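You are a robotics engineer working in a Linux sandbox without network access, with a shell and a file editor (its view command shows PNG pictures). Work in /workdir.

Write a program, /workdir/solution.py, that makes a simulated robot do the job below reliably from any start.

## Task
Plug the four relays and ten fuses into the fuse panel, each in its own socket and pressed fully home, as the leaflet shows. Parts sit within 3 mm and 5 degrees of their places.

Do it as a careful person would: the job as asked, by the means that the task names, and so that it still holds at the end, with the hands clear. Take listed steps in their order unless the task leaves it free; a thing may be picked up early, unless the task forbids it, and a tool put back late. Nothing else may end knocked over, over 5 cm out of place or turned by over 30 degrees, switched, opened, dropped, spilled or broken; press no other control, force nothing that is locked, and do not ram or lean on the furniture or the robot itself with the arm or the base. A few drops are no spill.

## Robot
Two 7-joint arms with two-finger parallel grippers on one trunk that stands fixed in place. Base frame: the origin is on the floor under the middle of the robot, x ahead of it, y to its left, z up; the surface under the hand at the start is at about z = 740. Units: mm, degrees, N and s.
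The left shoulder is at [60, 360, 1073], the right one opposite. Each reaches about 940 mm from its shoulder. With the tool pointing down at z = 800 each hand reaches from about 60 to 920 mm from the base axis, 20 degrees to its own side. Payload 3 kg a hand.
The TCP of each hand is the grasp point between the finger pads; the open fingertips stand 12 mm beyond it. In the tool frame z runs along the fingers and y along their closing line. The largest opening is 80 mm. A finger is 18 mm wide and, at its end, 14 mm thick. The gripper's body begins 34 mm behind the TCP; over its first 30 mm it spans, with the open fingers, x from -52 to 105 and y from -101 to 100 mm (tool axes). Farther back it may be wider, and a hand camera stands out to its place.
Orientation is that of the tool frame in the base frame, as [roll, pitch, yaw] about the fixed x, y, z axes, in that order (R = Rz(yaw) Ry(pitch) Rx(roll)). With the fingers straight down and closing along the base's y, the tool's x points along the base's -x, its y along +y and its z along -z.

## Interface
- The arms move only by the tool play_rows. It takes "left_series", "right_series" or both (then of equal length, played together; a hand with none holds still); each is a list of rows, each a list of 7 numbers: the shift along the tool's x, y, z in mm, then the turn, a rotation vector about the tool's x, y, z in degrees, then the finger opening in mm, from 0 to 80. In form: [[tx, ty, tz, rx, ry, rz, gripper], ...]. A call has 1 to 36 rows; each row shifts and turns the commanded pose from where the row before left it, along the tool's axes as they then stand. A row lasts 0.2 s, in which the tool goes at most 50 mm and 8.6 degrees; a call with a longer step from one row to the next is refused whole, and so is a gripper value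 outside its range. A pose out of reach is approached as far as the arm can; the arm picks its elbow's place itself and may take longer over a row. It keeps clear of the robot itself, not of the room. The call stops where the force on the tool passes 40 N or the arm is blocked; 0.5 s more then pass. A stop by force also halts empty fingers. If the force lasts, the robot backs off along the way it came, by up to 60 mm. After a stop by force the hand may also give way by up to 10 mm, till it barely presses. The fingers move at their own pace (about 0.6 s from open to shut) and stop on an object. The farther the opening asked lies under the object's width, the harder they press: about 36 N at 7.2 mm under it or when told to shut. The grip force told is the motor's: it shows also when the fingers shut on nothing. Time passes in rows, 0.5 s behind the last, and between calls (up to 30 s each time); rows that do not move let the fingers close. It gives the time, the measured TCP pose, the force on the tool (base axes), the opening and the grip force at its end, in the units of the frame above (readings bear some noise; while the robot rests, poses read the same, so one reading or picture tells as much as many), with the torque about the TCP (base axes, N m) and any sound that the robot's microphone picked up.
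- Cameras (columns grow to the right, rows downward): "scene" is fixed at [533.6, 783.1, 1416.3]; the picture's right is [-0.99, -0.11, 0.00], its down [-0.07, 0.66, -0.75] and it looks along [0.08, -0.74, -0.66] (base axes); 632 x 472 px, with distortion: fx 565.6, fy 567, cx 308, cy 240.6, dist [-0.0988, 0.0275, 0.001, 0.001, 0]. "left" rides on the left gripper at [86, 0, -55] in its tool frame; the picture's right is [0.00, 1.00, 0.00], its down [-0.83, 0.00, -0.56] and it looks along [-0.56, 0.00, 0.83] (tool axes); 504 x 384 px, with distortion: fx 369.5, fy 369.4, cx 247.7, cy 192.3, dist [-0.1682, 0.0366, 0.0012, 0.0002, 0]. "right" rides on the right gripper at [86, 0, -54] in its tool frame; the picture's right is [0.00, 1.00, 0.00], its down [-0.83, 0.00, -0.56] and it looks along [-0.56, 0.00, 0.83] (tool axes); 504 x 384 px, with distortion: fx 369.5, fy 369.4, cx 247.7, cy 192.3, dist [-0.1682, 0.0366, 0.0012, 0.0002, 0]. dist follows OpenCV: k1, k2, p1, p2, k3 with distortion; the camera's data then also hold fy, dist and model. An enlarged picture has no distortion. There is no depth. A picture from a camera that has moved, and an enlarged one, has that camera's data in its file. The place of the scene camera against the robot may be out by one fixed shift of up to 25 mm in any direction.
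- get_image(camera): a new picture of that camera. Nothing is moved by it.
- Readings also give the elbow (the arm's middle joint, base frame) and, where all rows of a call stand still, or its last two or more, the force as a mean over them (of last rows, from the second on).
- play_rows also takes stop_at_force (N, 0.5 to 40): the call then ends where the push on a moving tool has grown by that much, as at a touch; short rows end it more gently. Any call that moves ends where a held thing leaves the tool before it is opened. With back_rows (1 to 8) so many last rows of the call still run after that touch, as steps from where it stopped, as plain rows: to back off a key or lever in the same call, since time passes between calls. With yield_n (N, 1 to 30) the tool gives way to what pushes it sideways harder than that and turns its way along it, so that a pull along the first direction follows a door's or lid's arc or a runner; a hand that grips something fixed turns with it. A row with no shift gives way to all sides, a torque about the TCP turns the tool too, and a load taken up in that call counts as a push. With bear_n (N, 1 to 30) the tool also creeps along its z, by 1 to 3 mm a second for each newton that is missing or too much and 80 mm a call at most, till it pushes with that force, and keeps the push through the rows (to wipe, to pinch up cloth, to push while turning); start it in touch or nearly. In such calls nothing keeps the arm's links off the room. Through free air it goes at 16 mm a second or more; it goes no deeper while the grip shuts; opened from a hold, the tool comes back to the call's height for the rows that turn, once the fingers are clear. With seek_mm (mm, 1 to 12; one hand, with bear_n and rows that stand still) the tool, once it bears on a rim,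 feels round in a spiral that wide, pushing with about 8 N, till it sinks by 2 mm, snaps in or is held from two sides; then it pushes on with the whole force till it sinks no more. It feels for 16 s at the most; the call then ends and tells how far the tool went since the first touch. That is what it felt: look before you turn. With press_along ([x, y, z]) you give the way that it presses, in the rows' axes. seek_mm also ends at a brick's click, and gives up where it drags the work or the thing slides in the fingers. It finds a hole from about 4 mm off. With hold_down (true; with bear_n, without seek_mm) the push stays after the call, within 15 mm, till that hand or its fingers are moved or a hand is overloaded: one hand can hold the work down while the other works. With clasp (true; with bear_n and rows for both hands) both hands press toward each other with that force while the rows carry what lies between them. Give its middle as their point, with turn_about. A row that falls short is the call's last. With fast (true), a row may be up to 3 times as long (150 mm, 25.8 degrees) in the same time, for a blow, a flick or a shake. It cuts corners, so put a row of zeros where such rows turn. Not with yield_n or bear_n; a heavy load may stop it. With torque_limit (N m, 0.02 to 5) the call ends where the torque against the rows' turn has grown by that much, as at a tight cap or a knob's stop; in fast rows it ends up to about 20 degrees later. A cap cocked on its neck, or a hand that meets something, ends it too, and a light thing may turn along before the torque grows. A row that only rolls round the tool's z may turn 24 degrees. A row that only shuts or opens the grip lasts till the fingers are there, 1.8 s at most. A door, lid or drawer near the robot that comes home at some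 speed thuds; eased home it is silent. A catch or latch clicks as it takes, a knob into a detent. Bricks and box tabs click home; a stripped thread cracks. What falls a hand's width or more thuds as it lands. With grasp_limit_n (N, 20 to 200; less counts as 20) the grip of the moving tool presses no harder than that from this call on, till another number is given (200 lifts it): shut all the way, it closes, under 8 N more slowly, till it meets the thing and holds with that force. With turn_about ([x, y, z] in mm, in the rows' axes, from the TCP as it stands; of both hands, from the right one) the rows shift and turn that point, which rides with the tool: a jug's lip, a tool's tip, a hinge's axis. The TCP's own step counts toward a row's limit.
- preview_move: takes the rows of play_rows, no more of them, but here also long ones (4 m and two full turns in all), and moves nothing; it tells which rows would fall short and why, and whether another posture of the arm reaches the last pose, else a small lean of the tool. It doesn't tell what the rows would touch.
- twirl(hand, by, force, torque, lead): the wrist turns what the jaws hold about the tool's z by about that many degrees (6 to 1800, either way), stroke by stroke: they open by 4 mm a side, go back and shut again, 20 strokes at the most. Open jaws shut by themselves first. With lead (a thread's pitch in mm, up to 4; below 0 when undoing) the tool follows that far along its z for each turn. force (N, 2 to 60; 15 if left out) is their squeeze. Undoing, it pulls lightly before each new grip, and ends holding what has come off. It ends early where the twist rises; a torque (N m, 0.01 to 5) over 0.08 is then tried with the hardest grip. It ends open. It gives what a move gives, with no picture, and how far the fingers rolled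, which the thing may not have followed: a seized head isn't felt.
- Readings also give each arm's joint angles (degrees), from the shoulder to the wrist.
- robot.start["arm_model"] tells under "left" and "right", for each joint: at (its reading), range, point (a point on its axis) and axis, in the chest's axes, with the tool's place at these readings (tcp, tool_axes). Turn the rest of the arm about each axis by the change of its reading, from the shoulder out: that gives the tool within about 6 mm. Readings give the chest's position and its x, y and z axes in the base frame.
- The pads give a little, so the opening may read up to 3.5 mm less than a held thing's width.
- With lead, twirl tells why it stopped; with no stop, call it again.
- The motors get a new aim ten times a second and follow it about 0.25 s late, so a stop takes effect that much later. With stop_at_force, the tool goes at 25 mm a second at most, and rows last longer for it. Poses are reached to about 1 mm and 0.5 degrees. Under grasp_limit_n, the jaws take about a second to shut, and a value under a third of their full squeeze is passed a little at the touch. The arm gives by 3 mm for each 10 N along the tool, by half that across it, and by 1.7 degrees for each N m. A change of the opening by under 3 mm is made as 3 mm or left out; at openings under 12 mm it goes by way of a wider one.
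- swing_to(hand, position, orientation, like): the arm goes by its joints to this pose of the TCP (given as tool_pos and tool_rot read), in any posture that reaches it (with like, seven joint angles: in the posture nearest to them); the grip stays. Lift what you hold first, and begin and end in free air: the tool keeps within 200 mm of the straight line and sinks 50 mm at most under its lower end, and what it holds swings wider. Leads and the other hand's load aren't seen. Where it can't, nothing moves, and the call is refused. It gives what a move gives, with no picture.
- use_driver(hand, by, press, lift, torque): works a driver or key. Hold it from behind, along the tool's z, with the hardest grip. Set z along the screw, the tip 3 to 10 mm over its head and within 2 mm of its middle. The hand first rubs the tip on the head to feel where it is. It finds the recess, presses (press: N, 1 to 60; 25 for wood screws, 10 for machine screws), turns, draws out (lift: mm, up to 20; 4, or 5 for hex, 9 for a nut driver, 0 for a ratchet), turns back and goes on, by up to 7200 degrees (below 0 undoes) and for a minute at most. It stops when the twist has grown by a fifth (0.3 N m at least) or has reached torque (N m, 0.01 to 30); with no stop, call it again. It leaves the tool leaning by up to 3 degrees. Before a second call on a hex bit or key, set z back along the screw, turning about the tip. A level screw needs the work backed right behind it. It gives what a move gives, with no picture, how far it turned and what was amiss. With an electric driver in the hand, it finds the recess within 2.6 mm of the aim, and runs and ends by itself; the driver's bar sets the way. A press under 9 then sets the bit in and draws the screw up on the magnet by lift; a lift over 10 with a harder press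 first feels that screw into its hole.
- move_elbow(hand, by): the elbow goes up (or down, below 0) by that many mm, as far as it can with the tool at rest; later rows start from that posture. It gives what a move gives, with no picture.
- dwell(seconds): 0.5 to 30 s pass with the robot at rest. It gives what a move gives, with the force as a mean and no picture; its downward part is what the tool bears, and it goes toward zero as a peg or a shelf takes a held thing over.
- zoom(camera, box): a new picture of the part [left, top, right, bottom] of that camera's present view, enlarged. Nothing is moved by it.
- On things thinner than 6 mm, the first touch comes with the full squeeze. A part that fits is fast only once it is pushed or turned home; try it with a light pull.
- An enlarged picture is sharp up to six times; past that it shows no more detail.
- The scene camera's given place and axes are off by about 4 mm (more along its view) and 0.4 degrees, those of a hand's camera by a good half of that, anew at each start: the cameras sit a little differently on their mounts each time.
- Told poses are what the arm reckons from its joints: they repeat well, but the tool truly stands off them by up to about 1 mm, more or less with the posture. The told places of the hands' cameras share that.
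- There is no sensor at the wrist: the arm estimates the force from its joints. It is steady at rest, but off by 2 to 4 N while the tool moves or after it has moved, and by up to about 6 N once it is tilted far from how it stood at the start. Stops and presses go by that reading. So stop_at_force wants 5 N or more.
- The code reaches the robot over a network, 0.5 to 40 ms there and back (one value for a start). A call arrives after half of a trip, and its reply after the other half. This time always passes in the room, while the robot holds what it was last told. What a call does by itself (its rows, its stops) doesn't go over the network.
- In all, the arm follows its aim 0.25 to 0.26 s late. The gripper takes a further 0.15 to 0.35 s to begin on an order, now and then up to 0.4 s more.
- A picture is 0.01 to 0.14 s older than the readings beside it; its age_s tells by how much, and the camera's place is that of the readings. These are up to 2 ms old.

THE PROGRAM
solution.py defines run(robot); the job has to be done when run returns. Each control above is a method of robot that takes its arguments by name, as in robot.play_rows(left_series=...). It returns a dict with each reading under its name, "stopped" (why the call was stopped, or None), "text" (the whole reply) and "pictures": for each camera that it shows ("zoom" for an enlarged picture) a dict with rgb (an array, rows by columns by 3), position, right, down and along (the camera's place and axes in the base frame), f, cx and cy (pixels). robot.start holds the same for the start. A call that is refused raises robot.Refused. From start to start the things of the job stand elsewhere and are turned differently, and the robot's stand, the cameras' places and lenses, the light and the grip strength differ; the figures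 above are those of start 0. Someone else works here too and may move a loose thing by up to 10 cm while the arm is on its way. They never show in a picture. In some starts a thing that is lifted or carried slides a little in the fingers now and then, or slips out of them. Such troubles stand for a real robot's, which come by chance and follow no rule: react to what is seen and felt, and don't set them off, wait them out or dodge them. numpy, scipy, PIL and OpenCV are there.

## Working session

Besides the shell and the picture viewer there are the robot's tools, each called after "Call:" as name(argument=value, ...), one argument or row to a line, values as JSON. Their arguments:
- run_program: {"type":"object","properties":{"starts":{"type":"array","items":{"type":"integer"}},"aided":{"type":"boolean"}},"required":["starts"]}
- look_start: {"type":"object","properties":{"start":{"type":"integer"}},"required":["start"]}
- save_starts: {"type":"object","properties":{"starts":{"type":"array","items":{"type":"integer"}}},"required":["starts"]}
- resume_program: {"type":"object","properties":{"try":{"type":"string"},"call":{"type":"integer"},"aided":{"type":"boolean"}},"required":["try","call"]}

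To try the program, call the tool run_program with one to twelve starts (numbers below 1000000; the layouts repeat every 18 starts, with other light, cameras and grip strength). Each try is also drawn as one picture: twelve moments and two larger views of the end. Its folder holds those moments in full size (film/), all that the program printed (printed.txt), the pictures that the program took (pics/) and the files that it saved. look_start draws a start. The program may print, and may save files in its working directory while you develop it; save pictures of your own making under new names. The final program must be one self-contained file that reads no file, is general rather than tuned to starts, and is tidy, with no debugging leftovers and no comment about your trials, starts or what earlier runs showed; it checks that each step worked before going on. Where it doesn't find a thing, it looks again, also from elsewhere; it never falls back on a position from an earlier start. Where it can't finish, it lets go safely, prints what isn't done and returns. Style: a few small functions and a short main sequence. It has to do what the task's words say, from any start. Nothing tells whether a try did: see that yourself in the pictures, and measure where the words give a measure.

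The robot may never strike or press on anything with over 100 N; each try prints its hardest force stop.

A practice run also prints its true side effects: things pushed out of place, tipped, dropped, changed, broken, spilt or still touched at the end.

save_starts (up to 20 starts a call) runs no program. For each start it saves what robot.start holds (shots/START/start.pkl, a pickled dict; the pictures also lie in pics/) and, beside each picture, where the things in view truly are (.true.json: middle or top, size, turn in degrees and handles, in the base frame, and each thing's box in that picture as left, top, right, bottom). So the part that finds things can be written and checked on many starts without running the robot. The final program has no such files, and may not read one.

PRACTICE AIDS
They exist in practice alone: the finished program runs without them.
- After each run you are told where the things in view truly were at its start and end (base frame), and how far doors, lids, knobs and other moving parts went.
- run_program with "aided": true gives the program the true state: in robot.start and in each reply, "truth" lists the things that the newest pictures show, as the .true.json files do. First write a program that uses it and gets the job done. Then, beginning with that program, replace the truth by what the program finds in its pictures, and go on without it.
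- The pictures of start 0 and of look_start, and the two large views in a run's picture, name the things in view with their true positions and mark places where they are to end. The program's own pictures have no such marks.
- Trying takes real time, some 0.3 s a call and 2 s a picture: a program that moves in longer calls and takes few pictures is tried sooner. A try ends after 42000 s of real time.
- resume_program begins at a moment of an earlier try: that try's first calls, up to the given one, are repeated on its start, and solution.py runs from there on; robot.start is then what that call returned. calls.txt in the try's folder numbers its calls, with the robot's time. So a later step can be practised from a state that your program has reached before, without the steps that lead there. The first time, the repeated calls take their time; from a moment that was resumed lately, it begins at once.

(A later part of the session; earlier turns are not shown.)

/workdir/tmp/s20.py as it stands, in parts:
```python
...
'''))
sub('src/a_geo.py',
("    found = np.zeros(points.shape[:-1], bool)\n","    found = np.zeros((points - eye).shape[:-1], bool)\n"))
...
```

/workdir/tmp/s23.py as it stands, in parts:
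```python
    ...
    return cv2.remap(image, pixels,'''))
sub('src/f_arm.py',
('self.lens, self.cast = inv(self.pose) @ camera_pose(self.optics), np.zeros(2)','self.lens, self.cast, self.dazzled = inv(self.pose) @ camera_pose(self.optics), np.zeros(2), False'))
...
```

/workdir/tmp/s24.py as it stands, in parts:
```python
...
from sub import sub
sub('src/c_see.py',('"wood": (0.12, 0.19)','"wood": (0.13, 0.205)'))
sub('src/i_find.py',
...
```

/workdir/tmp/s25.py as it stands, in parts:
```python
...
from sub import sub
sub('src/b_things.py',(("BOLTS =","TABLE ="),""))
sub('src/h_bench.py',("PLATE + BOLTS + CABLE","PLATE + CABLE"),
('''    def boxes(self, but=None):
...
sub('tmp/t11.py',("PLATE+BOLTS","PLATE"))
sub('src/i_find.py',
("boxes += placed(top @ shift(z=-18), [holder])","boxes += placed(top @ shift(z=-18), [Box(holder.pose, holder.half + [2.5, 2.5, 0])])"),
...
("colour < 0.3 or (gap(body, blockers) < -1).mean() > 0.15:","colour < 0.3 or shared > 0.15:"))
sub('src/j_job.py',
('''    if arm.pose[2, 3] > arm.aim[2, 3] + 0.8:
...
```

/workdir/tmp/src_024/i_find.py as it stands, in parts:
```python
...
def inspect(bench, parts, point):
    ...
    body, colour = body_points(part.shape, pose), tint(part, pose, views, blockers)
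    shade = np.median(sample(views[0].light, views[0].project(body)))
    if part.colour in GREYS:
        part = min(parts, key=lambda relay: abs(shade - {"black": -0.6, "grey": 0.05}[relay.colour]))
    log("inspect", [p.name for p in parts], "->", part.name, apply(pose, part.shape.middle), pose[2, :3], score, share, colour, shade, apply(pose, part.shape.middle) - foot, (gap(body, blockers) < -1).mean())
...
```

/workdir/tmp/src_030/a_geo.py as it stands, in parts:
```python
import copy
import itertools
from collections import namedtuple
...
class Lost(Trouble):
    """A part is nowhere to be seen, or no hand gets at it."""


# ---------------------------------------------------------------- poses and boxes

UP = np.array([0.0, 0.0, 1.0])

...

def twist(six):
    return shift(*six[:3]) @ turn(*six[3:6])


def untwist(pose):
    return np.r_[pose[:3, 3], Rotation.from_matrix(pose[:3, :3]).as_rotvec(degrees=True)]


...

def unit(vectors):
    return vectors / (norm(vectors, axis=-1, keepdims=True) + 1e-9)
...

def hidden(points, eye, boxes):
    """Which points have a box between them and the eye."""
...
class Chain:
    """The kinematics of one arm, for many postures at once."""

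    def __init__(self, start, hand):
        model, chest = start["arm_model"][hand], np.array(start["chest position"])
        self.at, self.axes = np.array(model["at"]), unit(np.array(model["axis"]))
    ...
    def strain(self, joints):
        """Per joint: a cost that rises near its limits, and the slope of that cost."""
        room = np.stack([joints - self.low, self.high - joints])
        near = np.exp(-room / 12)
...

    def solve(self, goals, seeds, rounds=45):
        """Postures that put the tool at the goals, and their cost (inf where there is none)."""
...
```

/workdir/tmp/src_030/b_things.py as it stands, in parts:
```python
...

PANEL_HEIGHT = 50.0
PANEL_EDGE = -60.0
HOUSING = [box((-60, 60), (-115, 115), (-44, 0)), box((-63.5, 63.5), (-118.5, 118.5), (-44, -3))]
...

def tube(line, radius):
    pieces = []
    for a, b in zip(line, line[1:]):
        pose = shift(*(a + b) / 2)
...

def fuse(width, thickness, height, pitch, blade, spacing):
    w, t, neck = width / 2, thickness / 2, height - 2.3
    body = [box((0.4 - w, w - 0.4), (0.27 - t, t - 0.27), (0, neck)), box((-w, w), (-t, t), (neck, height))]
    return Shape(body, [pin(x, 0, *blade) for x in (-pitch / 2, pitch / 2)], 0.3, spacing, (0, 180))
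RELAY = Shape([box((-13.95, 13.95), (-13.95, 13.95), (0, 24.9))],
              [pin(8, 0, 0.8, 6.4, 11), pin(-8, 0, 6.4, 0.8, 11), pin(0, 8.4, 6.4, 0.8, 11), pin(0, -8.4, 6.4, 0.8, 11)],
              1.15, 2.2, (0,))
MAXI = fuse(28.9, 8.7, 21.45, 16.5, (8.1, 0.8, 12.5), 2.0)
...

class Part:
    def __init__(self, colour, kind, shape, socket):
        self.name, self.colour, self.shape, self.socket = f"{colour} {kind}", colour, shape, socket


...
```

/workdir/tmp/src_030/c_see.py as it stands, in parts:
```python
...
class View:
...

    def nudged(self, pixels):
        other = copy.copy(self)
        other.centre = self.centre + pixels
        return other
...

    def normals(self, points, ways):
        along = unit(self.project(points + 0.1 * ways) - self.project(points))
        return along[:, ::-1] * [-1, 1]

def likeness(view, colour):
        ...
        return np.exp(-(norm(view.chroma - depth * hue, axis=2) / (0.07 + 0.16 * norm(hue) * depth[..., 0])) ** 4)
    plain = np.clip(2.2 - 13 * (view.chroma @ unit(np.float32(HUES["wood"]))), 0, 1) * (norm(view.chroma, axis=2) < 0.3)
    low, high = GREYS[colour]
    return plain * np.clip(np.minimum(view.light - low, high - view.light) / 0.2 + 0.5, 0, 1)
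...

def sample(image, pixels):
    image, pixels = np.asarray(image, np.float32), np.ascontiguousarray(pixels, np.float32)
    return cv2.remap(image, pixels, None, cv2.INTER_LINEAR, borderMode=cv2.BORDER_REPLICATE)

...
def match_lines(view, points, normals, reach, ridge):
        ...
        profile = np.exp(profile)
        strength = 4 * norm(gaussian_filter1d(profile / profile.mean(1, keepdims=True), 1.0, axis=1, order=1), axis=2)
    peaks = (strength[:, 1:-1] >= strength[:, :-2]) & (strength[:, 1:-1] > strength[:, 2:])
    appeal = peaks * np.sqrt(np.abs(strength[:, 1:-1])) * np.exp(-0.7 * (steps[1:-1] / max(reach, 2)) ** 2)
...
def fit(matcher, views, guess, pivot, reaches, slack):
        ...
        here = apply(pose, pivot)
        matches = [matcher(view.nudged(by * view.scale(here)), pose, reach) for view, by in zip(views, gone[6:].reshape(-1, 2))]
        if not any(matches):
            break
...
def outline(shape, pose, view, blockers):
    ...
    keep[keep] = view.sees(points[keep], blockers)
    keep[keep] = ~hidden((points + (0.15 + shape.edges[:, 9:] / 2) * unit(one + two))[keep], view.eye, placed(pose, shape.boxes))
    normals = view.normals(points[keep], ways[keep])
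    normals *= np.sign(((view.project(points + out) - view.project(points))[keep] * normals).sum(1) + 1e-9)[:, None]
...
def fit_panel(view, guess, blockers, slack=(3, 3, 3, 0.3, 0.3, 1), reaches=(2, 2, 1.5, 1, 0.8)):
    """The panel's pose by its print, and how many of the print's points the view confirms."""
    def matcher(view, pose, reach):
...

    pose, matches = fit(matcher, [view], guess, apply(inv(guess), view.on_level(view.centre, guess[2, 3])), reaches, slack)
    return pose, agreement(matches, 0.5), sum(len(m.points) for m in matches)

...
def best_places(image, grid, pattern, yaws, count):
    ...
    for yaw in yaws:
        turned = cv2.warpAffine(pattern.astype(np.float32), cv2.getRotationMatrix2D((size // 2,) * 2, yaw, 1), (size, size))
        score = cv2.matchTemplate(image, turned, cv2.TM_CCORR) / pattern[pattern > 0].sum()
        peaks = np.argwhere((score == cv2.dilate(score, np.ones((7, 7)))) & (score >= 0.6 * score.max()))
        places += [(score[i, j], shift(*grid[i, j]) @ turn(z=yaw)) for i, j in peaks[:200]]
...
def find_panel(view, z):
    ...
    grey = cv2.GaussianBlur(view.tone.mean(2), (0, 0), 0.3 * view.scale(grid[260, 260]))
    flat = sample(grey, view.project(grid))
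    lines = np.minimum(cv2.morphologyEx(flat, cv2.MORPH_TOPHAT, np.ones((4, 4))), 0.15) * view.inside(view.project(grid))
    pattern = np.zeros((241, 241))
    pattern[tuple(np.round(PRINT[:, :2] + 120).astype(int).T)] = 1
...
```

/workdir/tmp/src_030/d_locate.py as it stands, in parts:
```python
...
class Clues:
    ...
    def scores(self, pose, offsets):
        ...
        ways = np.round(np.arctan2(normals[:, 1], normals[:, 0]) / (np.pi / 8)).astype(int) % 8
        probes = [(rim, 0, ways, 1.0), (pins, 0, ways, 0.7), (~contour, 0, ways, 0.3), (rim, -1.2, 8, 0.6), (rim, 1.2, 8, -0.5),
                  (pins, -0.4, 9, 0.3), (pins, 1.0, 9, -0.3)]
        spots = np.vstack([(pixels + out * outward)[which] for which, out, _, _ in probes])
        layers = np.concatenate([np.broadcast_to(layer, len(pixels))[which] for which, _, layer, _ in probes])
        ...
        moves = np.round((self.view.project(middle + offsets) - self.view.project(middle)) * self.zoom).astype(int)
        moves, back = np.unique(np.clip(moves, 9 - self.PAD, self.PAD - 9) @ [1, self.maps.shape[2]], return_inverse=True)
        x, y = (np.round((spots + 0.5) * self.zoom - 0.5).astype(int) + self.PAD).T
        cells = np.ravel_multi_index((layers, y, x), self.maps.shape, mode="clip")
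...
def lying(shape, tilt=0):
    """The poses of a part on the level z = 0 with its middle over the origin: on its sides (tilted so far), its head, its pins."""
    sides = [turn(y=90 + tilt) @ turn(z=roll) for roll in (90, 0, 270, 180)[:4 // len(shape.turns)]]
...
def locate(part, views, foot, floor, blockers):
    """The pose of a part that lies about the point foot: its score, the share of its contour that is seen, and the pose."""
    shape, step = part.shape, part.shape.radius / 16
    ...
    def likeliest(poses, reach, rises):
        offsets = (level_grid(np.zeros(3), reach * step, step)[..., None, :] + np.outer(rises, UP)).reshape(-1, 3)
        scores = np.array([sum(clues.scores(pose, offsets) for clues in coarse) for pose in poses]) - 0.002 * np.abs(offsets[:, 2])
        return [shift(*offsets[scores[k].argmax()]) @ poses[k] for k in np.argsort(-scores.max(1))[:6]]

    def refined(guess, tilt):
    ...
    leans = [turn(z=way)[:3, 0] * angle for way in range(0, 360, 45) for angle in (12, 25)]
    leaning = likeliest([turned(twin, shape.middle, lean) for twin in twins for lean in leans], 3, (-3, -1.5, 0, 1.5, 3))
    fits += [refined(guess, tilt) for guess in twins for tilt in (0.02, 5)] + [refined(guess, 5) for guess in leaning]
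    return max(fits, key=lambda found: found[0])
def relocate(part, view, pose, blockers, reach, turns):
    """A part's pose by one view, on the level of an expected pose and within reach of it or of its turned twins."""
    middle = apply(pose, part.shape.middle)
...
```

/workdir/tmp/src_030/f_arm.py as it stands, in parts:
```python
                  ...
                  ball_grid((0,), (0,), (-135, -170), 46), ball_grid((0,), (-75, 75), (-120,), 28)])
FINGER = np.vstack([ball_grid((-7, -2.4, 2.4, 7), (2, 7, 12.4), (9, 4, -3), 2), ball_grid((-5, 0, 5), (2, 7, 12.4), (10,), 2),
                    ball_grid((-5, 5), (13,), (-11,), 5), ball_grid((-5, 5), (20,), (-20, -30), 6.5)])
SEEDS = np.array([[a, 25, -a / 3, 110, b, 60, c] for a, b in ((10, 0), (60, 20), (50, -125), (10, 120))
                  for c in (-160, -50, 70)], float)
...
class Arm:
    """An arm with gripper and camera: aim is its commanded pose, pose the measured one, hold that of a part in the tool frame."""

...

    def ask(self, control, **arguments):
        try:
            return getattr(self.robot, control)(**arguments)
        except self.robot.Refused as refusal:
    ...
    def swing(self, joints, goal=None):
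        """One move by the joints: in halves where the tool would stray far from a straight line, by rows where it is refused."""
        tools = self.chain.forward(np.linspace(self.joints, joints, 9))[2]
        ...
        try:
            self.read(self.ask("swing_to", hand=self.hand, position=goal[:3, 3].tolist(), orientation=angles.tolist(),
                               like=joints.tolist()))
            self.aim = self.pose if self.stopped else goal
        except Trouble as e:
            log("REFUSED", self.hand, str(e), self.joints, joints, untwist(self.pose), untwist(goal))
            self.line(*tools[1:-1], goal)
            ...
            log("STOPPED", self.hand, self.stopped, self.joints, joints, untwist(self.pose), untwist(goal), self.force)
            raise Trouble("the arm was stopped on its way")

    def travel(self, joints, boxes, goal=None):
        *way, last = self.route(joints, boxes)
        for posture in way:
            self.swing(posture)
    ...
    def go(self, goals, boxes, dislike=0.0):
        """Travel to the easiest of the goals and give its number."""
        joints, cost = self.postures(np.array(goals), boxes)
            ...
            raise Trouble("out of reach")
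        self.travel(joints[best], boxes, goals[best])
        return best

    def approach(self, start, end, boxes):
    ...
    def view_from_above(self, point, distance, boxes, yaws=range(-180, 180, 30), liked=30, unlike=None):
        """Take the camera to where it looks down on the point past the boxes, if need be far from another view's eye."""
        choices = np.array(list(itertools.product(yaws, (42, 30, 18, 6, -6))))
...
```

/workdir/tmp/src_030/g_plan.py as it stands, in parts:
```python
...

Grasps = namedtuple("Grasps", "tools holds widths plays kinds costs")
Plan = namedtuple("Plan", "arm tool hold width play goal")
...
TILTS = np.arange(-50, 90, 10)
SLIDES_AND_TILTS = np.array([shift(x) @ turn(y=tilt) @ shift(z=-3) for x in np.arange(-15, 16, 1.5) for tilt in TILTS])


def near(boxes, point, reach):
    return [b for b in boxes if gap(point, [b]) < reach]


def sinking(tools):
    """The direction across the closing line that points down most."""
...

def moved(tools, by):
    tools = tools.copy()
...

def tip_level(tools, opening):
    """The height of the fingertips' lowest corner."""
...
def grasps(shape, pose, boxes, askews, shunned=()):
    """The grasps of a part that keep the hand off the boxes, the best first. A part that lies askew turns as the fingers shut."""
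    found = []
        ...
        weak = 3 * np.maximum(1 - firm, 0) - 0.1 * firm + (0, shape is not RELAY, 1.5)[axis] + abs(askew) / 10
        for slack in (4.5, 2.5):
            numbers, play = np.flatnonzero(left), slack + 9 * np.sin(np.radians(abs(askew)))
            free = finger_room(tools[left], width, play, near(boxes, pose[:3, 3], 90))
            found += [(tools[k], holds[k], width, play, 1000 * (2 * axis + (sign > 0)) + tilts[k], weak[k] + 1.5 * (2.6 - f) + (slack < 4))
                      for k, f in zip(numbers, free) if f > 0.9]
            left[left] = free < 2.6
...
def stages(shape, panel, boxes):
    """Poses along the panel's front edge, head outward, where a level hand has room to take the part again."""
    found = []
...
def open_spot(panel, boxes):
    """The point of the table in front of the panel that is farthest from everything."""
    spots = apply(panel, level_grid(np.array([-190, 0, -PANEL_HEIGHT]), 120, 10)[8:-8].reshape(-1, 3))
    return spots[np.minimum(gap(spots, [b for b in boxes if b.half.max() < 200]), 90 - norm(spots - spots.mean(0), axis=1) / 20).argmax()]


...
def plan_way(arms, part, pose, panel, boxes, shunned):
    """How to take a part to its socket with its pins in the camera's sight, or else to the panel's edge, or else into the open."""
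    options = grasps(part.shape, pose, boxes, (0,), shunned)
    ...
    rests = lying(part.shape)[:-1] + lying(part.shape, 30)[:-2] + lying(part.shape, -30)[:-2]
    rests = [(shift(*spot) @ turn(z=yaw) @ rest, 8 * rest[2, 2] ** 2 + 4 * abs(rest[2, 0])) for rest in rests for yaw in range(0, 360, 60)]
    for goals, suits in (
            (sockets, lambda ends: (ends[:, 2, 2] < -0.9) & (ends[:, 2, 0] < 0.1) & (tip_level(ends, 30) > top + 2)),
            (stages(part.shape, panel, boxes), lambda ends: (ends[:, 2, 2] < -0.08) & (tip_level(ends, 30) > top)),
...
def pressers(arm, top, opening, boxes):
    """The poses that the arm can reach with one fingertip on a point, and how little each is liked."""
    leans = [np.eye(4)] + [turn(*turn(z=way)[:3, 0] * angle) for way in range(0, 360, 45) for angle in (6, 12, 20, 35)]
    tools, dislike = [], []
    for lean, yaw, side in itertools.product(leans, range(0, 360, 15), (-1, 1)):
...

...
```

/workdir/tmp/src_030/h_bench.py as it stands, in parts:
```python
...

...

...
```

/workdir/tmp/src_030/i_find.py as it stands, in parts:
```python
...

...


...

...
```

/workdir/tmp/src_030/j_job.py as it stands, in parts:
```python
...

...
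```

```bash
cd /workdir; cat > tmp/e60.py <<'E'
import sys; sys.path.insert(0,'tmp')
from sub import sub
sub('src/a_geo.py',
('import copy\n','''"""Plug the four relays and ten fuses into the fuse panel, in the order of the leaflet.

The hands' cameras find the panel by its print, and each part by its colour and outline. A part that lies on its side
is laid at the panel's front edge and taken again from behind, so that its pins point away from the hand. The pins are
set down on the panel, looked at, felt into their slots and pushed till they snap home. After any trouble the hand is
emptied and the part is sought afresh. Lengths are in mm, angles in degrees, forces in N; poses are 4 x 4 matrices.
"""
import copy
'''),
('''    """A part is nowhere to be seen, or no hand gets at it."""
''','''    """A part is nowhere to be seen, or no hand gets at it."""


# A picture or a plan that leaves nothing to compute with counts as trouble too.
MISHAPS = (Trouble, ValueError, LookupError, cv2.error)
'''),
('''    """The kinematics of one arm, for many postures at once."""
''','''    """The kinematics of one arm, for many postures at once."""

    EASY, LEEWAY = np.array([0, 0, 0, 100, 0, 70, 0]), np.array([150, 120, 90, 200, 120, 400, 600])
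'''),
(("        room = np.stack([joints - self.low","    def solve"),'''        pinch = np.exp(-np.stack([joints - self.low, self.high - joints]) / 12)
        off = (joints - self.EASY) / self.LEEWAY
        return 4 * pinch.sum(0) + off ** 2, (pinch[1] - pinch[0]) / 3 + 2 * off / self.LEEWAY

'''),
('''def twist(six):
''','''def twist(six):
    """A pose from a shift and a rotation vector."""
'''),
('''def untwist(pose):
''','''def untwist(pose):
    """A pose's shift and rotation vector."""
'''),
('''def unit(vectors):''','''def moved(poses, by):
    poses = poses.copy()
    poses[..., :3, 3] += by
    return poses


def unit(vectors):'''),
('''def hidden(points''','''def near(boxes, point, reach):
    return [b for b in boxes if gap(point, [b]) < reach]


def hidden(points'''),
)
sub('src/b_things.py',
('PANEL_HEIGHT = 50.0\n','TABLE_LEVEL = 740.0\nPANEL_HEIGHT = 50.0\n'),
('''def tube(line, radius):
''','''def tube(line, radius):
    """Boxes along a line of points."""
'''),
('''def fuse(width, thickness, height, pitch, blade, spacing):
''','''def fuse(width, thickness, height, pitch, blade, spacing):
    """A flat body with a slightly wider head and two blades; it fits either way round."""
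'''),
('''              [pin(8, 0, 0.8, 6.4, 11), pin(-8, 0, 6.4, 0.8, 11), pin(0, 8.4, 6.4, 0.8, 11), pin(0, -8.4, 6.4, 0.8, 11)],
''','''              [pin(8, 0, 0.8, 6.4, 11)] + [pin(x, y, 6.4, 0.8, 11) for x, y in ((-8, 0), (0, 8.4), (0, -8.4))],
'''),
('''class Part:
''','''class Part:
    """A relay or fuse, with its socket's pose in the panel frame."""

'''),
)
sub('src/c_see.py',
('''    plain = np.clip(2.2 - 13 * (view.chroma @ unit(np.float32(HUES["wood"]))), 0, 1) * (norm(view.chroma, axis=2) < 0.3)
''','''    warmth = view.chroma @ unit(np.float32(HUES["wood"]))
    plain = np.clip(2.2 - 13 * warmth, 0, 1) * (norm(view.chroma, axis=2) < 0.3)
'''),
('''        strength = 4 * norm(gaussian_filter1d(profile / profile.mean(1, keepdims=True), 1.0, axis=1, order=1), axis=2)
''','''        strength = 4 * norm(gaussian_filter1d(profile / profile.mean(1, keepdims=True), 1.0, axis=1, order=1), axis=2)
'''),
('''        matches = [matcher(view.nudged(by * view.scale(here)), pose, reach) for view, by in zip(views, gone[6:].reshape(-1, 2))]
''','''        nudges = gone[6:].reshape(-1, 2)
        matches = [matcher(view.nudged(by * view.scale(here)), pose, reach) for view, by in zip(views, nudges)]
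'''),
('''    keep[keep] = ~hidden((points + (0.15 + shape.edges[:, 9:] / 2) * unit(one + two))[keep], view.eye, placed(pose, shape.boxes))
''','''    outside = points + (0.15 + shape.edges[:, 9:] / 2) * unit(one + two)
    keep[keep] = ~hidden(outside[keep], view.eye, placed(pose, shape.boxes))
'''),
('''    pose, matches = fit(matcher, [view], guess, apply(inv(guess), view.on_level(view.centre, guess[2, 3])), reaches, slack)
''','''    pivot = apply(inv(guess), view.on_level(view.centre, guess[2, 3]))
    pose, matches = fit(matcher, [view], guess, pivot, reaches, slack)
'''),
('''    """The panel's pose by its print, and how many of the print's points the view confirms."""''',
 '''    """The panel's pose by its print, the share of the visible print that the view confirms, and its point count."""'''),
('''        turned = cv2.warpAffine(pattern.astype(np.float32), cv2.getRotationMatrix2D((size // 2,) * 2, yaw, 1), (size, size))
        score = cv2.matchTemplate(image, turned, cv2.TM_CCORR) / pattern[pattern > 0].sum()
''','''        rotation = cv2.getRotationMatrix2D((size // 2,) * 2, yaw, 1)
        template = cv2.warpAffine(pattern.astype(np.float32), rotation, (size, size))
        score = cv2.matchTemplate(image, template, cv2.TM_CCORR) / pattern[pattern > 0].sum()
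'''),
('''    flat = sample(grey, view.project(grid))
    lines = np.minimum(cv2.morphologyEx(flat, cv2.MORPH_TOPHAT, np.ones((4, 4))), 0.15) * view.inside(view.project(grid))
''','''    pixels = view.project(grid)
    lines = cv2.morphologyEx(sample(grey, pixels), cv2.MORPH_TOPHAT, np.ones((4, 4)))
    lines = np.minimum(lines, 0.15) * view.inside(pixels)
'''),
('''def sample(image, pixels):
''','''def sample(image, pixels):
    """An image's values at a two-dimensional array of pixel positions."""
'''),
('''    def nudged(self, pixels):
''','''    def nudged(self, pixels):
        """The same view with its picture shifted a little."""
'''),
('''    def normals(self, points, ways):
''','''    def normals(self, points, ways):
        """The picture's normals of lines that run these ways through the points."""
'''),
)
sub('src/d_locate.py',
('''        probes = [(rim, 0, ways, 1.0), (pins, 0, ways, 0.7), (~contour, 0, ways, 0.3), (rim, -1.2, 8, 0.6), (rim, 1.2, 8, -0.5),
                  (pins, -0.4, 9, 0.3), (pins, 1.0, 9, -0.3)]
''','''        # Each probe: which points, how many mm outside them, in which map, with what weight.
        probes = [(rim, 0, ways, 1.0), (pins, 0, ways, 0.7), (~contour, 0, ways, 0.3),
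                  (rim, -1.2, 8, 0.6), (rim, 1.2, 8, -0.5), (pins, -0.4, 9, 0.3), (pins, 1.0, 9, -0.3)]
'''),
('''        moves, back = np.unique(np.clip(moves, 9 - self.PAD, self.PAD - 9) @ [1, self.maps.shape[2]], return_inverse=True)
''','''        moves = np.clip(moves, 9 - self.PAD, self.PAD - 9) @ [1, self.maps.shape[2]]
        moves, back = np.unique(moves, return_inverse=True)
'''),
('''    """The poses of a part on the level z = 0 with its middle over the origin: on its sides (tilted so far), its head, its pins."""''',
 '''    """A part's poses on the level z = 0, its middle over the origin: on its sides (so tilted), its head, its pins."""'''),
('''    """The pose of a part that lies about the point foot: its score, the share of its contour that is seen, and the pose."""''',
 '''    """Fit a part that lies about the point foot: the score, the share of its contour that is seen, and its pose."""'''),
('''        scores = np.array([sum(clues.scores(pose, offsets) for clues in coarse) for pose in poses]) - 0.002 * np.abs(offsets[:, 2])
''','''        scores = np.array([sum(clues.scores(pose, offsets) for clues in coarse) for pose in poses])
        scores = scores - 0.002 * np.abs(offsets[:, 2])
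'''),
('''    leaning = likeliest([turned(twin, shape.middle, lean) for twin in twins for lean in leans], 3, (-3, -1.5, 0, 1.5, 3))
''','''    leaning = [turned(twin, shape.middle, lean) for twin in twins for lean in leans]
    leaning = likeliest(leaning, 3, (-3, -1.5, 0, 1.5, 3))
'''),
('''    """A part's pose by one view, on the level of an expected pose and within reach of it or of its turned twins."""''',
 '''    """A part's pose by one view, on the level of an expected pose, within reach and turns of it; and its score."""'''),
)
sub('src/f_arm.py',
('''FINGER = np.vstack([ball_grid((-7, -2.4, 2.4, 7), (2, 7, 12.4), (9, 4, -3), 2), ball_grid((-5, 0, 5), (2, 7, 12.4), (10,), 2),
                    ball_grid''','''FINGER = np.vstack([ball_grid((-7, -2.4, 2.4, 7), (2, 7, 12.4), (9, 4, -3), 2),
                    ball_grid((-5, 0, 5), (2, 7, 12.4), (10,), 2),
                    ball_grid'''),
('''SEEDS = np.array''','''
# Joint angles: those from which a posture is sought, and those of an arm that is drawn back.
SEEDS = np.array'''),
('''    """An arm with gripper and camera: aim is its commanded pose, pose the measured one, hold that of a part in the tool frame."""''',
 '''    """An arm with gripper and camera: aim is its commanded pose, pose the measured one, hold a part's in the tool."""'''),
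('''    def ask(self, control, **arguments):
''','''    def ask(self, control, **arguments):
        """Call one of the robot's controls."""
'''),
('''        """One move by the joints: in halves where the tool would stray far from a straight line, by rows where it is refused."""''',
 '''        """One move by the joints: in halves where the tool would stray far, by rows where it is refused."""'''),
('''            self.read(self.ask("swing_to", hand=self.hand, position=goal[:3, 3].tolist(), orientation=angles.tolist(),
                               like=joints.tolist()))''','''            self.read(self.ask("swing_to", hand=self.hand, position=goal[:3, 3].tolist(),
                               orientation=angles.tolist(), like=joints.tolist()))'''),
('''        except Trouble as e:
            log("REFUSED", self.hand, str(e), self.joints''','''        except Trouble:
            log("REFUSED", self.hand, self.joints'''),
('''            raise Trouble("the arm was stopped on its way")''','''            raise Trouble(self.stopped or "the arm fell short")'''),
('''    def travel(self, joints, boxes, goal=None):
''','''    def travel(self, joints, boxes, goal=None):
        """Go to a posture by a free way."""
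'''),
('''        """Travel to the easiest of the goals and give its number."""''','''        """Travel to the easiest of the goals."""'''),
('''        self.travel(joints[best], boxes, goals[best])
        return best
''','''        self.travel(joints[best], boxes, goals[best])
'''),
('''        """Take the camera to where it looks down on the point past the boxes, if need be far from another view's eye."""''',
 '''        """Take the camera to where it looks down on the point past the boxes, if need be unlike another view."""'''),
)
sub('src/g_plan.py',
(('def near(boxes','def sinking'),''),
(('def moved(tools','def tip_level'),''),
('''Grasps = namedtuple''','''# hold: the part's pose in the tool frame; play: the room on each side between the open fingers and the part.
Grasps = namedtuple'''),
('''SLIDES_AND_TILTS = np.array([shift(x) @ turn(y=tilt) @ shift(z=-3) for x in np.arange(-15, 16, 1.5) for tilt in TILTS])''',
 '''SLIDES_AND_TILTS = np.array([shift(x) @ turn(y=t) @ shift(z=-3) for x in np.arange(-15, 16, 1.5) for t in TILTS])'''),
('''    """The grasps of a part that keep the hand off the boxes, the best first. A part that lies askew turns as the fingers shut."""''',
 '''    """A part's grasps that keep the hand off the boxes, the best first. An askew part turns as the fingers shut."""'''),
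('''        for slack in (4.5, 2.5):
''','''        kinds = 1000 * (2 * axis + (sign > 0)) + tilts
        for slack in (4.5, 2.5):
'''),
('''            found += [(tools[k], holds[k], width, play, 1000 * (2 * axis + (sign > 0)) + tilts[k], weak[k] + 1.5 * (2.6 - f) + (slack < 4))
''','''            found += [(tools[k], holds[k], width, play, kinds[k], weak[k] + 1.5 * (2.6 - f) + (slack < 4))
'''),
('''    """Poses along the panel's front edge, head outward, where a level hand has room to take the part again."""''',
 '''    """Poses along the panel's front edge, head outward, where a level hand can take the part again; with costs."""'''),
('''    spots = apply(panel, level_grid(np.array([-190, 0, -PANEL_HEIGHT]), 120, 10)[8:-8].reshape(-1, 3))
    return spots[np.minimum(gap(spots, [b for b in boxes if b.half.max() < 200]), 90 - norm(spots - spots.mean(0), axis=1) / 20).argmax()]
''','''    points = apply(panel, level_grid(np.array([-190, 0, -PANEL_HEIGHT]), 120, 10)[8:-8].reshape(-1, 3))
    free = gap(points, [b for b in boxes if b.half.max() < 200])
    return points[np.minimum(free, 90 - norm(points - points.mean(0), axis=1) / 20).argmax()]
'''),
('''    """How to take a part to its socket with its pins in the camera's sight, or else to the panel's edge, or else into the open."""''',
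 '''    """How to take a part to its socket, its pins in sight; or else to the panel's edge; or else into the open."""'''),
('''    rests = [(shift(*spot) @ turn(z=yaw) @ rest, 8 * rest[2, 2] ** 2 + 4 * abs(rest[2, 0])) for rest in rests for yaw in range(0, 360, 60)]
''','''    rests = [(shift(*spot) @ turn(z=yaw) @ rest, 8 * rest[2, 2] ** 2 + 4 * abs(rest[2, 0]))
             for rest in rests for yaw in range(0, 360, 60)]
'''),
('''    leans = [np.eye(4)] + [turn(*turn(z=way)[:3, 0] * angle) for way in range(0, 360, 45) for angle in (6, 12, 20, 35)]
''','''    leans = [np.eye(4)] + [turn(*turn(z=way)[:3, 0] * by) for way in range(0, 360, 45) for by in (6, 12, 20, 35)]
'''),
(('def plan_drag(','    drags = []'),'''def drag_ways(arm, shape, pose, boxes, shunned):
    """The level ways along which a part might be drawn, with their costs, the cheapest first."""
    middle, points = apply(pose, shape.middle), apply(pose, shape.edges[:, :3])
    standing = [b for b in boxes if b.pose[2, 3] + np.abs(b.pose[2, :3]) @ b.half > points[:, 2].min() + 2]
    ways = np.array([turn(z=angle)[:3, 0] * far for angle in range(0, 360, 15) for far in (40, 80)])
    scrape = gap(points[::5] + np.linspace(0.1, 1, 10)[:, None, None, None] * ways[:, None], standing).min((0, 2))
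    costs = (np.maximum(min(gap(points[::5], standing).min(), 2) - scrape, 0)
             - np.minimum(gap(middle + ways, standing), 60) / 20
             + np.maximum(norm(middle + ways - arm.chain.points[1], axis=1) - 800, 0) / 10
             + sum(3.0 * (norm((middle + ways - tool[:3, 3])[:, :2], axis=1) < 25) for tool in shunned))
    return sorted(zip(costs, ways), key=lambda pair: pair[0])


def plan_drag(arms, shape, pose, boxes, shunned):
    """How to draw a part into the open with a fingertip on it: the arm, its opening, its pose, and the way."""
    middle, top = apply(pose, shape.middle), apply(pose, shape.edges[:, :3])[:, 2].max()
    arm, nearby = min(arms, key=lambda arm: norm(middle - arm.chain.points[1])), near(boxes, middle, 250)
'''),
('''np.r_[middle[:2], points[:, 2].max()], opening''','''np.r_[middle[:2], top], opening'''),
('''        for cost, way in sorted(zip(costs, ways), key=lambda pair: pair[0]):''','''        for cost, way in drag_ways(arm, shape, pose, nearby, shunned):'''),
('''                drags.append((cost + totals.min() + min(after.costs[0] if after else 4, 4), opening, tools[totals.argmin()], way))
''','''                total = cost + totals.min() + min(after.costs[0] if after else 4, 4)
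                drags.append((total, opening, tools[totals.argmin()], way))
'''),
)
sub('src/h_bench.py',
('''    """The panel's pose, the boxes that stay, the parts' poses, and the two arms, of which only the first is at work."""''',
 '''    """The panel's pose, the boxes that stay, the parts' poses, and the two arms, of which the first is at work."""'''),
('''    def use(self, arm):
''','''    def use(self, arm):
        """Put an arm to work, drawing the other one back."""
'''),
)
sub('src/i_find.py',
('''    """Both arms' views of their sides of the table; an arm also looks at the other side if the camera there is dazzled."""''',
 '''    """Both arms' views of their sides of the table, and of the other side if the camera there is dazzled."""'''),
('''    score, pose = best_places((white - 0.7) * (count > 0), grid, pattern, np.arange(-turn_limit, turn_limit + 1), 1)[0]
''','''    yaws = np.arange(-turn_limit, turn_limit + 1)
    score, pose = best_places((white - 0.7) * (count > 0), grid, pattern, yaws, 1)[0]
'''),
('''    boxes = placed(white_patch(views, table_grid(panel, 0), margin, border, 30, placed(panel, HOUSING)) @ shift(-2), LEAFLET)
''','''    foot = white_patch(views, table_grid(panel, 0), margin, border, 30, placed(panel, HOUSING))
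    boxes = placed(foot @ shift(-2), LEAFLET)
'''),
('''def family(part):
''','''def family(part):
    """The colour by which a part is sought: black and grey count as one."""
'''),
('''    """For each colour, the places that show it where nothing known lies. Black and grey show on wood, or by hiding print."""''',
 '''    """For each colour, the places that show it where nothing known lies. Greys show on wood, or by hiding print."""'''),
('''    found = {colour: patches(image * (apart if colour == "brown" else image == bright), grid, 3) for colour, image in images.items()}
''','''    found = {colour: patches(image * (apart if colour == "brown" else image == bright), grid, 3)
             for colour, image in images.items()}
'''),
('''    covered = marks[overview(views, marks[None], ["blank"], blockers)[0][0, 0] > 0.3]
    crowds = norm(covered[:, None] - covered, axis=2) < 25
''','''    blank = marks[overview(views, marks[None], ["blank"], blockers)[0][0, 0] > 0.3]
    crowds = norm(blank[:, None] - blank, axis=2) < 25
'''),
('''append(covered[crowds''','''append(blank[crowds'''),
('''    (score, share, pose), part = max(((locate(part, views, foot, floor, blockers), part) for part in parts), key=lambda f: f[0][0])
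''','''    fits = [(*locate(part, views, foot, floor, blockers), part) for part in parts]
    score, share, pose, part = max(fits, key=lambda found: found[0])
'''),
('''    shade, shared = np.median(sample(views[0].light, views[0].project(body))), (gap(body, bench.part_boxes()) < -1).mean()
''','''    shade = np.median(sample(views[0].light, views[0].project(body)))
    shared = (gap(body, bench.part_boxes()) < -1).mean()
'''),
('''    """Forget the loose parts that the views show are gone, and look closely where they show a part that is not known."""''',
 '''    """Forget the loose parts that the views show are gone, and look closely where they show one that is not known."""'''),
('''    """The panel's rough pose, with the room round it and all that the leaflet may take up."""
    arm = bench.arms[0]
''','''    """Look over the table ahead for the panel's rough pose; keep off all that the leaflet behind it may take up."""
    arm, level = bench.arms[0], TABLE_LEVEL + PANEL_HEIGHT
'''),
('np.array([x, y, 790.0])','np.array([x, y, level])'),
('find_panel(arm.look(), 790)','find_panel(arm.look(), level)'),
('''            screen = placed(panel @ shift(140, 0, -PANEL_HEIGHT), [Box(LEAFLET[0].pose, np.array([4.0, 400, 150]))])
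            bench.place(panel, screen)
''','''            screen = Box(shift(140, 0, -PANEL_HEIGHT) @ LEAFLET[0].pose, np.array([4.0, 400, 150]))
            bench.place(panel, placed(panel, [screen]))
'''),
('''        hues.append(sample(view.chroma, pixels)[view.sees(grid, bench.fixed) & (sample(view.clipped, pixels) == 0)])
''','''        fair = view.sees(grid, bench.fixed) & (sample(view.clipped, pixels) == 0)
        hues.append(sample(view.chroma, pixels)[fair])
'''),
('''    arm.lens, bench.panel = calibrate(views, panel, find_fingers(arm.look(arm.pose[:3, 3], 110), arm.width), arm.lens)
''','''    fingers = find_fingers(arm.look(arm.pose[:3, 3], 110), arm.width)
    arm.lens, bench.panel = calibrate(views, panel, fingers, arm.lens)
'''),
('''        bench.use(arm)
        tune(bench)''','''        bench.use(arm)
        tune(bench)'''),
)
sub('src/j_job.py',
('''    seen, score = relocate(part, view, pose, boxes, 8,''','''    seen, _ = relocate(part, view, pose, boxes, 8,'''),
('''untwist(seen @ inv(pose))[5], score, share)''','''untwist(seen @ inv(pose))[5], _, share)'''),
('''    met = arm.touch(moved(tool, 3 * low * down))
    log(" touch", low, met,''','''    arm.touch(moved(tool, 3 * low * down))
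    log(" touch", low, bool(arm.stopped),'''),
('''def put(bench, part, plan):''','''def land(arm, tool, above, below):
    """Lower the hand till it touches, slowly from a little above a tool pose to a little below; True at a touch."""
    return arm.touch(moved(tool, above * UP), 9, 5) or arm.touch(moved(tool, -below * UP))


def put(bench, part, plan):'''),
('''    met = arm.touch(moved(tool, 7 * UP), 9, 5) or arm.touch(moved(tool, -3 * UP))
    log(" put", met,''','''    land(arm, tool, 7, 3)
    log(" put", bool(arm.stopped),'''),
('''if arm.touch(moved(beside, 7 * UP), 9, 5) or arm.touch(moved(beside, -5 * UP)):''','''if land(arm, beside, 7, 5):'''),
('''    met = arm.touch(moved(tool, 6 * UP), 9, 5) or arm.touch(moved(tool, -4 * UP))
''','''    land(arm, tool, 6, 4)
'''),
('''untwist(tool), way, met,''','''untwist(tool), way, bool(arm.stopped),'''),
('''    rolls = [relocate(part, view, pose @ turn(z=roll), near(boxes, pins, 150), 4, np.outer((-4, 0, 4), UP)) for roll in (0, 90, 180, 270)]
''','''    rolls = [relocate(part, view, pose @ turn(z=roll), near(boxes, pins, 150), 4, np.outer((-4, 0, 4), UP))
             for roll in (0, 90, 180, 270)]
'''),
('''    """From a picture of the held part with its pins on the panel: renew its pose in the hand, and give the socket's pose."""''',
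 '''    """Look at the held part with its pins on the panel: renew its pose in the hand, and give the socket's pose."""'''),
('''    panel, printed, count = fit_panel(view, bench.panel, boxes + placed(held, shape.boxes), (0.7, 0.7, 0.2, 0.05, 0.05, 0.2), (1.2, 1, 0.8, 0.5))
''','''    panel = fit_panel(view, bench.panel, boxes + placed(held, shape.boxes),
                      (0.7, 0.7, 0.2, 0.05, 0.05, 0.2), (1.2, 1, 0.8, 0.5))[0]
'''),
('''        seen, score = relocate(part, view, held''','''        seen, _ = relocate(part, view, held'''),
('''        seen, share = fit_part(shape, [view], seen, boxes, np.r_[1, 1, 0.03, 0.3 + slack * np.abs(closing)], (1, 0.7, 0.5, 0.3), tips)
''','''        seen, share = fit_part(shape, [view], seen, boxes, np.r_[1, 1, 0.03, 0.3 + slack * np.abs(closing)],
                               (1, 0.7, 0.5, 0.3), tips)
'''),
('''[:3], printed, count, "part", untwist(inv(arm.pose @ arm.hold) @ seen), score, share)''','''[:3], "part", untwist(inv(arm.pose @ arm.hold) @ seen), _, share)'''),
('''arm.pose[2, 3] > tool[2, 3] - 1.5:''','''arm.pose[2, 3] > tool[2, 3] - 0.5:'''),
('''def unload(arm, rise):
''','''def unload(arm, rise):
    """Take the push off, then rise."""
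'''),
('''    """Try the held part's pins at one place and, if they enter, push on: whether it snapped home, and how far it stands proud."""
    pin, tool = part.shape.pin''','''    """Try the pins at one place and push on if they enter: whether the part snapped home, and how proud it stands."""
    depth, tool = part.shape.pin'''),
('''moved(tool, (pin + 2) * UP), moved(tool, (pin + 1) * UP)''','''moved(tool, (depth + 2) * UP), moved(tool, (depth + 1) * UP)'''),
('''tool[2, 3] + pin - arm.pose[2, 3], arm.force)''','''tool[2, 3] + depth - arm.pose[2, 3], arm.force)'''),
('''    home = home or arm.pose[2, 3] < tool[2, 3] + pin - 0.9 and bear_down(arm, tool, 32)
''','''    if not home and arm.pose[2, 3] < tool[2, 3] + depth - 0.9:
        home = bear_down(arm, tool, 32)
'''),
('''< 2 else pin - 1''','''< 2 else depth - 1'''),
('''    arm, pin, tool = plan.arm, part.shape.pin, plan.goal @ inv(plan.arm.hold)
    arm.approach(moved(tool, (pin + 30) * UP)''','''    arm, depth, tool = plan.arm, part.shape.pin, plan.goal @ inv(plan.arm.hold)
    arm.approach(moved(tool, (depth + 30) * UP)'''),
('''            unload(arm, 3 if proud > pin - 0.9 else pin + 6)
            if proud < pin - 0.9:
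                break
''','''            if proud < depth - 0.9:
                unload(arm, depth + 6)
                break
            unload(arm, 3)
'''),
('''    tool = hand_pose(apply(socket, (part.shape.height + 12) * UP), np.degrees(np.arctan2(-arm.aim[0, 1], arm.aim[1, 1])), 0)
''','''    yaw = np.degrees(np.arctan2(-arm.aim[0, 1], arm.aim[1, 1]))
    tool = hand_pose(apply(socket, (part.shape.height + 12) * UP), yaw, 0)
'''),
('''    arm, opening, tool, way = plan_drag(bench.arms, part.shape, bench.poses[part.name], bench.boxes(part), bench.shunned)
''','''    pose = bench.poses[part.name]
    arm, opening, tool, way = plan_drag(bench.arms, part.shape, pose, bench.boxes(part), bench.shunned)
'''),
('''    bench.poses[part.name] = moved(bench.poses[part.name], (arm.pose - tool)[:3, 3] * [1, 1, 0])
    arm.line(moved(arm.aim, 50 * UP))''','''    bench.poses[part.name] = moved(pose, (arm.pose - tool)[:3, 3] * [1, 1, 0])
    arm.line(moved(arm.aim, 50 * UP))'''),
('''        drag(bench, part)
        return find(bench, part)
''','''        drag(bench, part)
        find(bench, part)
        return
'''),
('''            log("LOST", part.name, trouble)
            return
        except (Trouble, ValueError) as trouble:
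''','''            log("LOST", part.name, trouble)
            print(f"{part.name}: {trouble}")
            return
        except MISHAPS as trouble:
            print(f"{part.name}: {trouble}; trying again")
'''),
(('    for part in PARTS:\n        colour = tint(part, bench.poses[part.name], [view]',None),'''    for part in [part for part in PARTS if part.name in bench.home]:
        colour = tint(part, bench.poses[part.name], [view], bench.boxes(part))
        if colour is not None and colour < 0.15:
            log("UNHOME", part.name)
            print(f"{part.name}: it is not in its socket")
            bench.home.remove(part.name)
            del bench.poses[part.name]


def attempt(action, *arguments):
    """Try an action up to three times; True where it worked."""
    for _ in range(3):
        try:
            action(*arguments)
            return True
        except MISHAPS as trouble:
            log("ATTEMPT", action.__name__, trouble, '' if isinstance(trouble, Trouble) else 'CRASH' + traceback.format_exc())
            print(trouble)
    return False


def complete(bench, parts):
    """Get these parts home and check them by sight, going once more over any that are not."""
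    for _ in range(2):
        for part in parts:
            fit_in(bench, part)
            log("RESULT", part.name, part.name in bench.home)
        attempt(review, bench)
        if all(part.name in bench.home for part in parts):
            return


def run(robot):
    bench, due = Bench(robot), []
    if attempt(take_stock, bench):
        for step in STEPS:
            due += step
            complete(bench, due)
    bench.park()
    undone = [part.name for part in PARTS if part.name not in bench.home]
    print("Not done: " + ", ".join(undone) if undone else "All relays and fuses are home.")
'''),
)
E
python tmp/e60.py && python - <<'E'
s=open('/workdir/src/x_full.py').read()
s=s[:s.index('def run(robot):')]+'''_run=run
def run(robot):
    np.set_printoptions(precision=2,suppress=True,linewidth=200)
    try: _run(robot)
    except Exception as e:
        log('CRASH',traceback.format_exc()); print('CRASH',repr(e))
    pickle.dump(NOTES,open('notes.pkl','wb'))
'''
open('/workdir/src/x_full.py','w').write(s)
E
cat > final.sh <<'E'
#!/bin/sh
cd /workdir; cat src/[a-w]_*.py | grep -v -E '^\s*(log\(|note\(|for view in views: note\()' > ${1:-solution.py}
python -c "import ast;ast.parse(open('${1:-solution.py}').read())"; awk 'length>120{print FILENAME":"NR": "$0}' ${1:-solution.py}
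E
chmod +x final.sh; ./final.sh tmp/final.py; wc -l tmp/final.py
```

```text
1689 tmp/final.py
```

```bash
cd /workdir; cat > tmp/lint.py <<'E'
import ast,sys,builtins,symtable
src=open(sys.argv[1]).read(); tree=ast.parse(src)
names=[n for n in ast.walk(tree) if isinstance(n,ast.Name)]
loads={n.id for n in names if isinstance(n.ctx,ast.Load)}
attrs={n.attr for n in ast.walk(tree) if isinstance(n,ast.Attribute) and isinstance(n.ctx,ast.Load)}
top=symtable.symtable(src,'f','exec')
glob={s.get_name() for s in top.get_symbols() if s.is_assigned() or s.is_imported() or s.is_namespace()}
print('unused globals',[g for g in glob if g not in loads])
def walk(t):
    for s in t.get_symbols():
        n=s.get_name()
        if s.is_global() and s.is_referenced() and n not in glob and not hasattr(builtins,n): print('undefined',t.get_name(),n)
        if t.get_type()=='function' and s.is_local() and n in glob and t.get_name() not in('genexpr','listcomp'): print('shadows',t.get_name(),n)
    for c in t.get_children(): walk(c)
walk(top)
for f in ast.walk(tree):
    if isinstance(f,ast.FunctionDef):
        ns=[n for n in ast.walk(f) if isinstance(n,ast.Name)]
        un=({n.id for n in ns if isinstance(n.ctx,ast.Store)}|{a.arg for a in f.args.args})-{n.id for n in ns if isinstance(n.ctx,ast.Load)}-{'_','self'}
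        if un: print('unused local',f.name,un)
        if f.end_lineno-f.lineno>21: print('long',f.name,f.end_lineno-f.lineno+1)
    if isinstance(f,ast.ClassDef):
        for m in f.body:
            if isinstance(m,ast.FunctionDef) and m.name not in attrs and m.name!='__init__': print('unused method',f.name,m.name)
print('unused attrs',{n.attr for n in ast.walk(tree) if isinstance(n,ast.Attribute) and isinstance(n.ctx,ast.Store)}-attrs)
print('functions',sum(isinstance(f,ast.FunctionDef) for f in ast.walk(tree)))
E
python tmp/lint.py tmp/final.py; cat tmp/t34.py | head -40
```

```text
unused globals ['run']
shadows shift x
shadows shift y
shadows turn x
shadows turn y
shadows box x
shadows box y
shadows placed b
shadows gap b
shadows near b
shadows hidden b
shadows tube a
shadows tube b
shadows edge_samples b
shadows __init__ b
shadows pin x
shadows pin y
shadows fuse t
shadows fuse x
shadows row x
shadows row y
shadows socket_frames x
shadows socket_frames y
shadows socket_frames t
shadows finger_boxes x
shadows finger_boxes a
shadows finger_boxes b
shadows find_fingers x
shadows __init__ near
shadows scores spots
shadows scores x
shadows scores y
shadows rows row
shadows line row
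shadows room t
shadows view_from_above x
shadows view_from_above y
shadows pad_grasps b
shadows pad_grasps t
shadows stages y
shadows open_spot b
shadows drag_ways b
shadows plan_drag t
shadows lambda drag
shadows part_boxes b
shadows ground b
shadows settled b
shadows sightings x
shadows sightings y
shadows furniture b
shadows spots b
shadows first_look x
shadows first_look y
long locate 28
long sight 23
unused attrs {'body'}
functions 156
from t11 import *
def one(a):
    s,name=a; arms,panel,fx,P=scene(s); part=BYNAME[name]
    for p in PARTS[:PARTS.index(part)]: P[p.name]=panel@p.socket
    boxes=fx+sum((placed(p,BYNAME[n].shape.boxes) for n,p in P.items() if n!=part.name),[])
    return s,*play(arms,part,P[name],panel,fx,boxes)[1:]
if __name__=='__main__':
  for o in Pool(2).imap(one,[(11,'green maxi fuse'),(11,'green blade fuse'),(10,'blue blade fuse'),(11,'blue blade fuse'),(4,'blue blade fuse'),(10,'green maxi fuse'),(1,'black relay'),(7,'yellow blade fuse')]): print(*o,flush=True)
```

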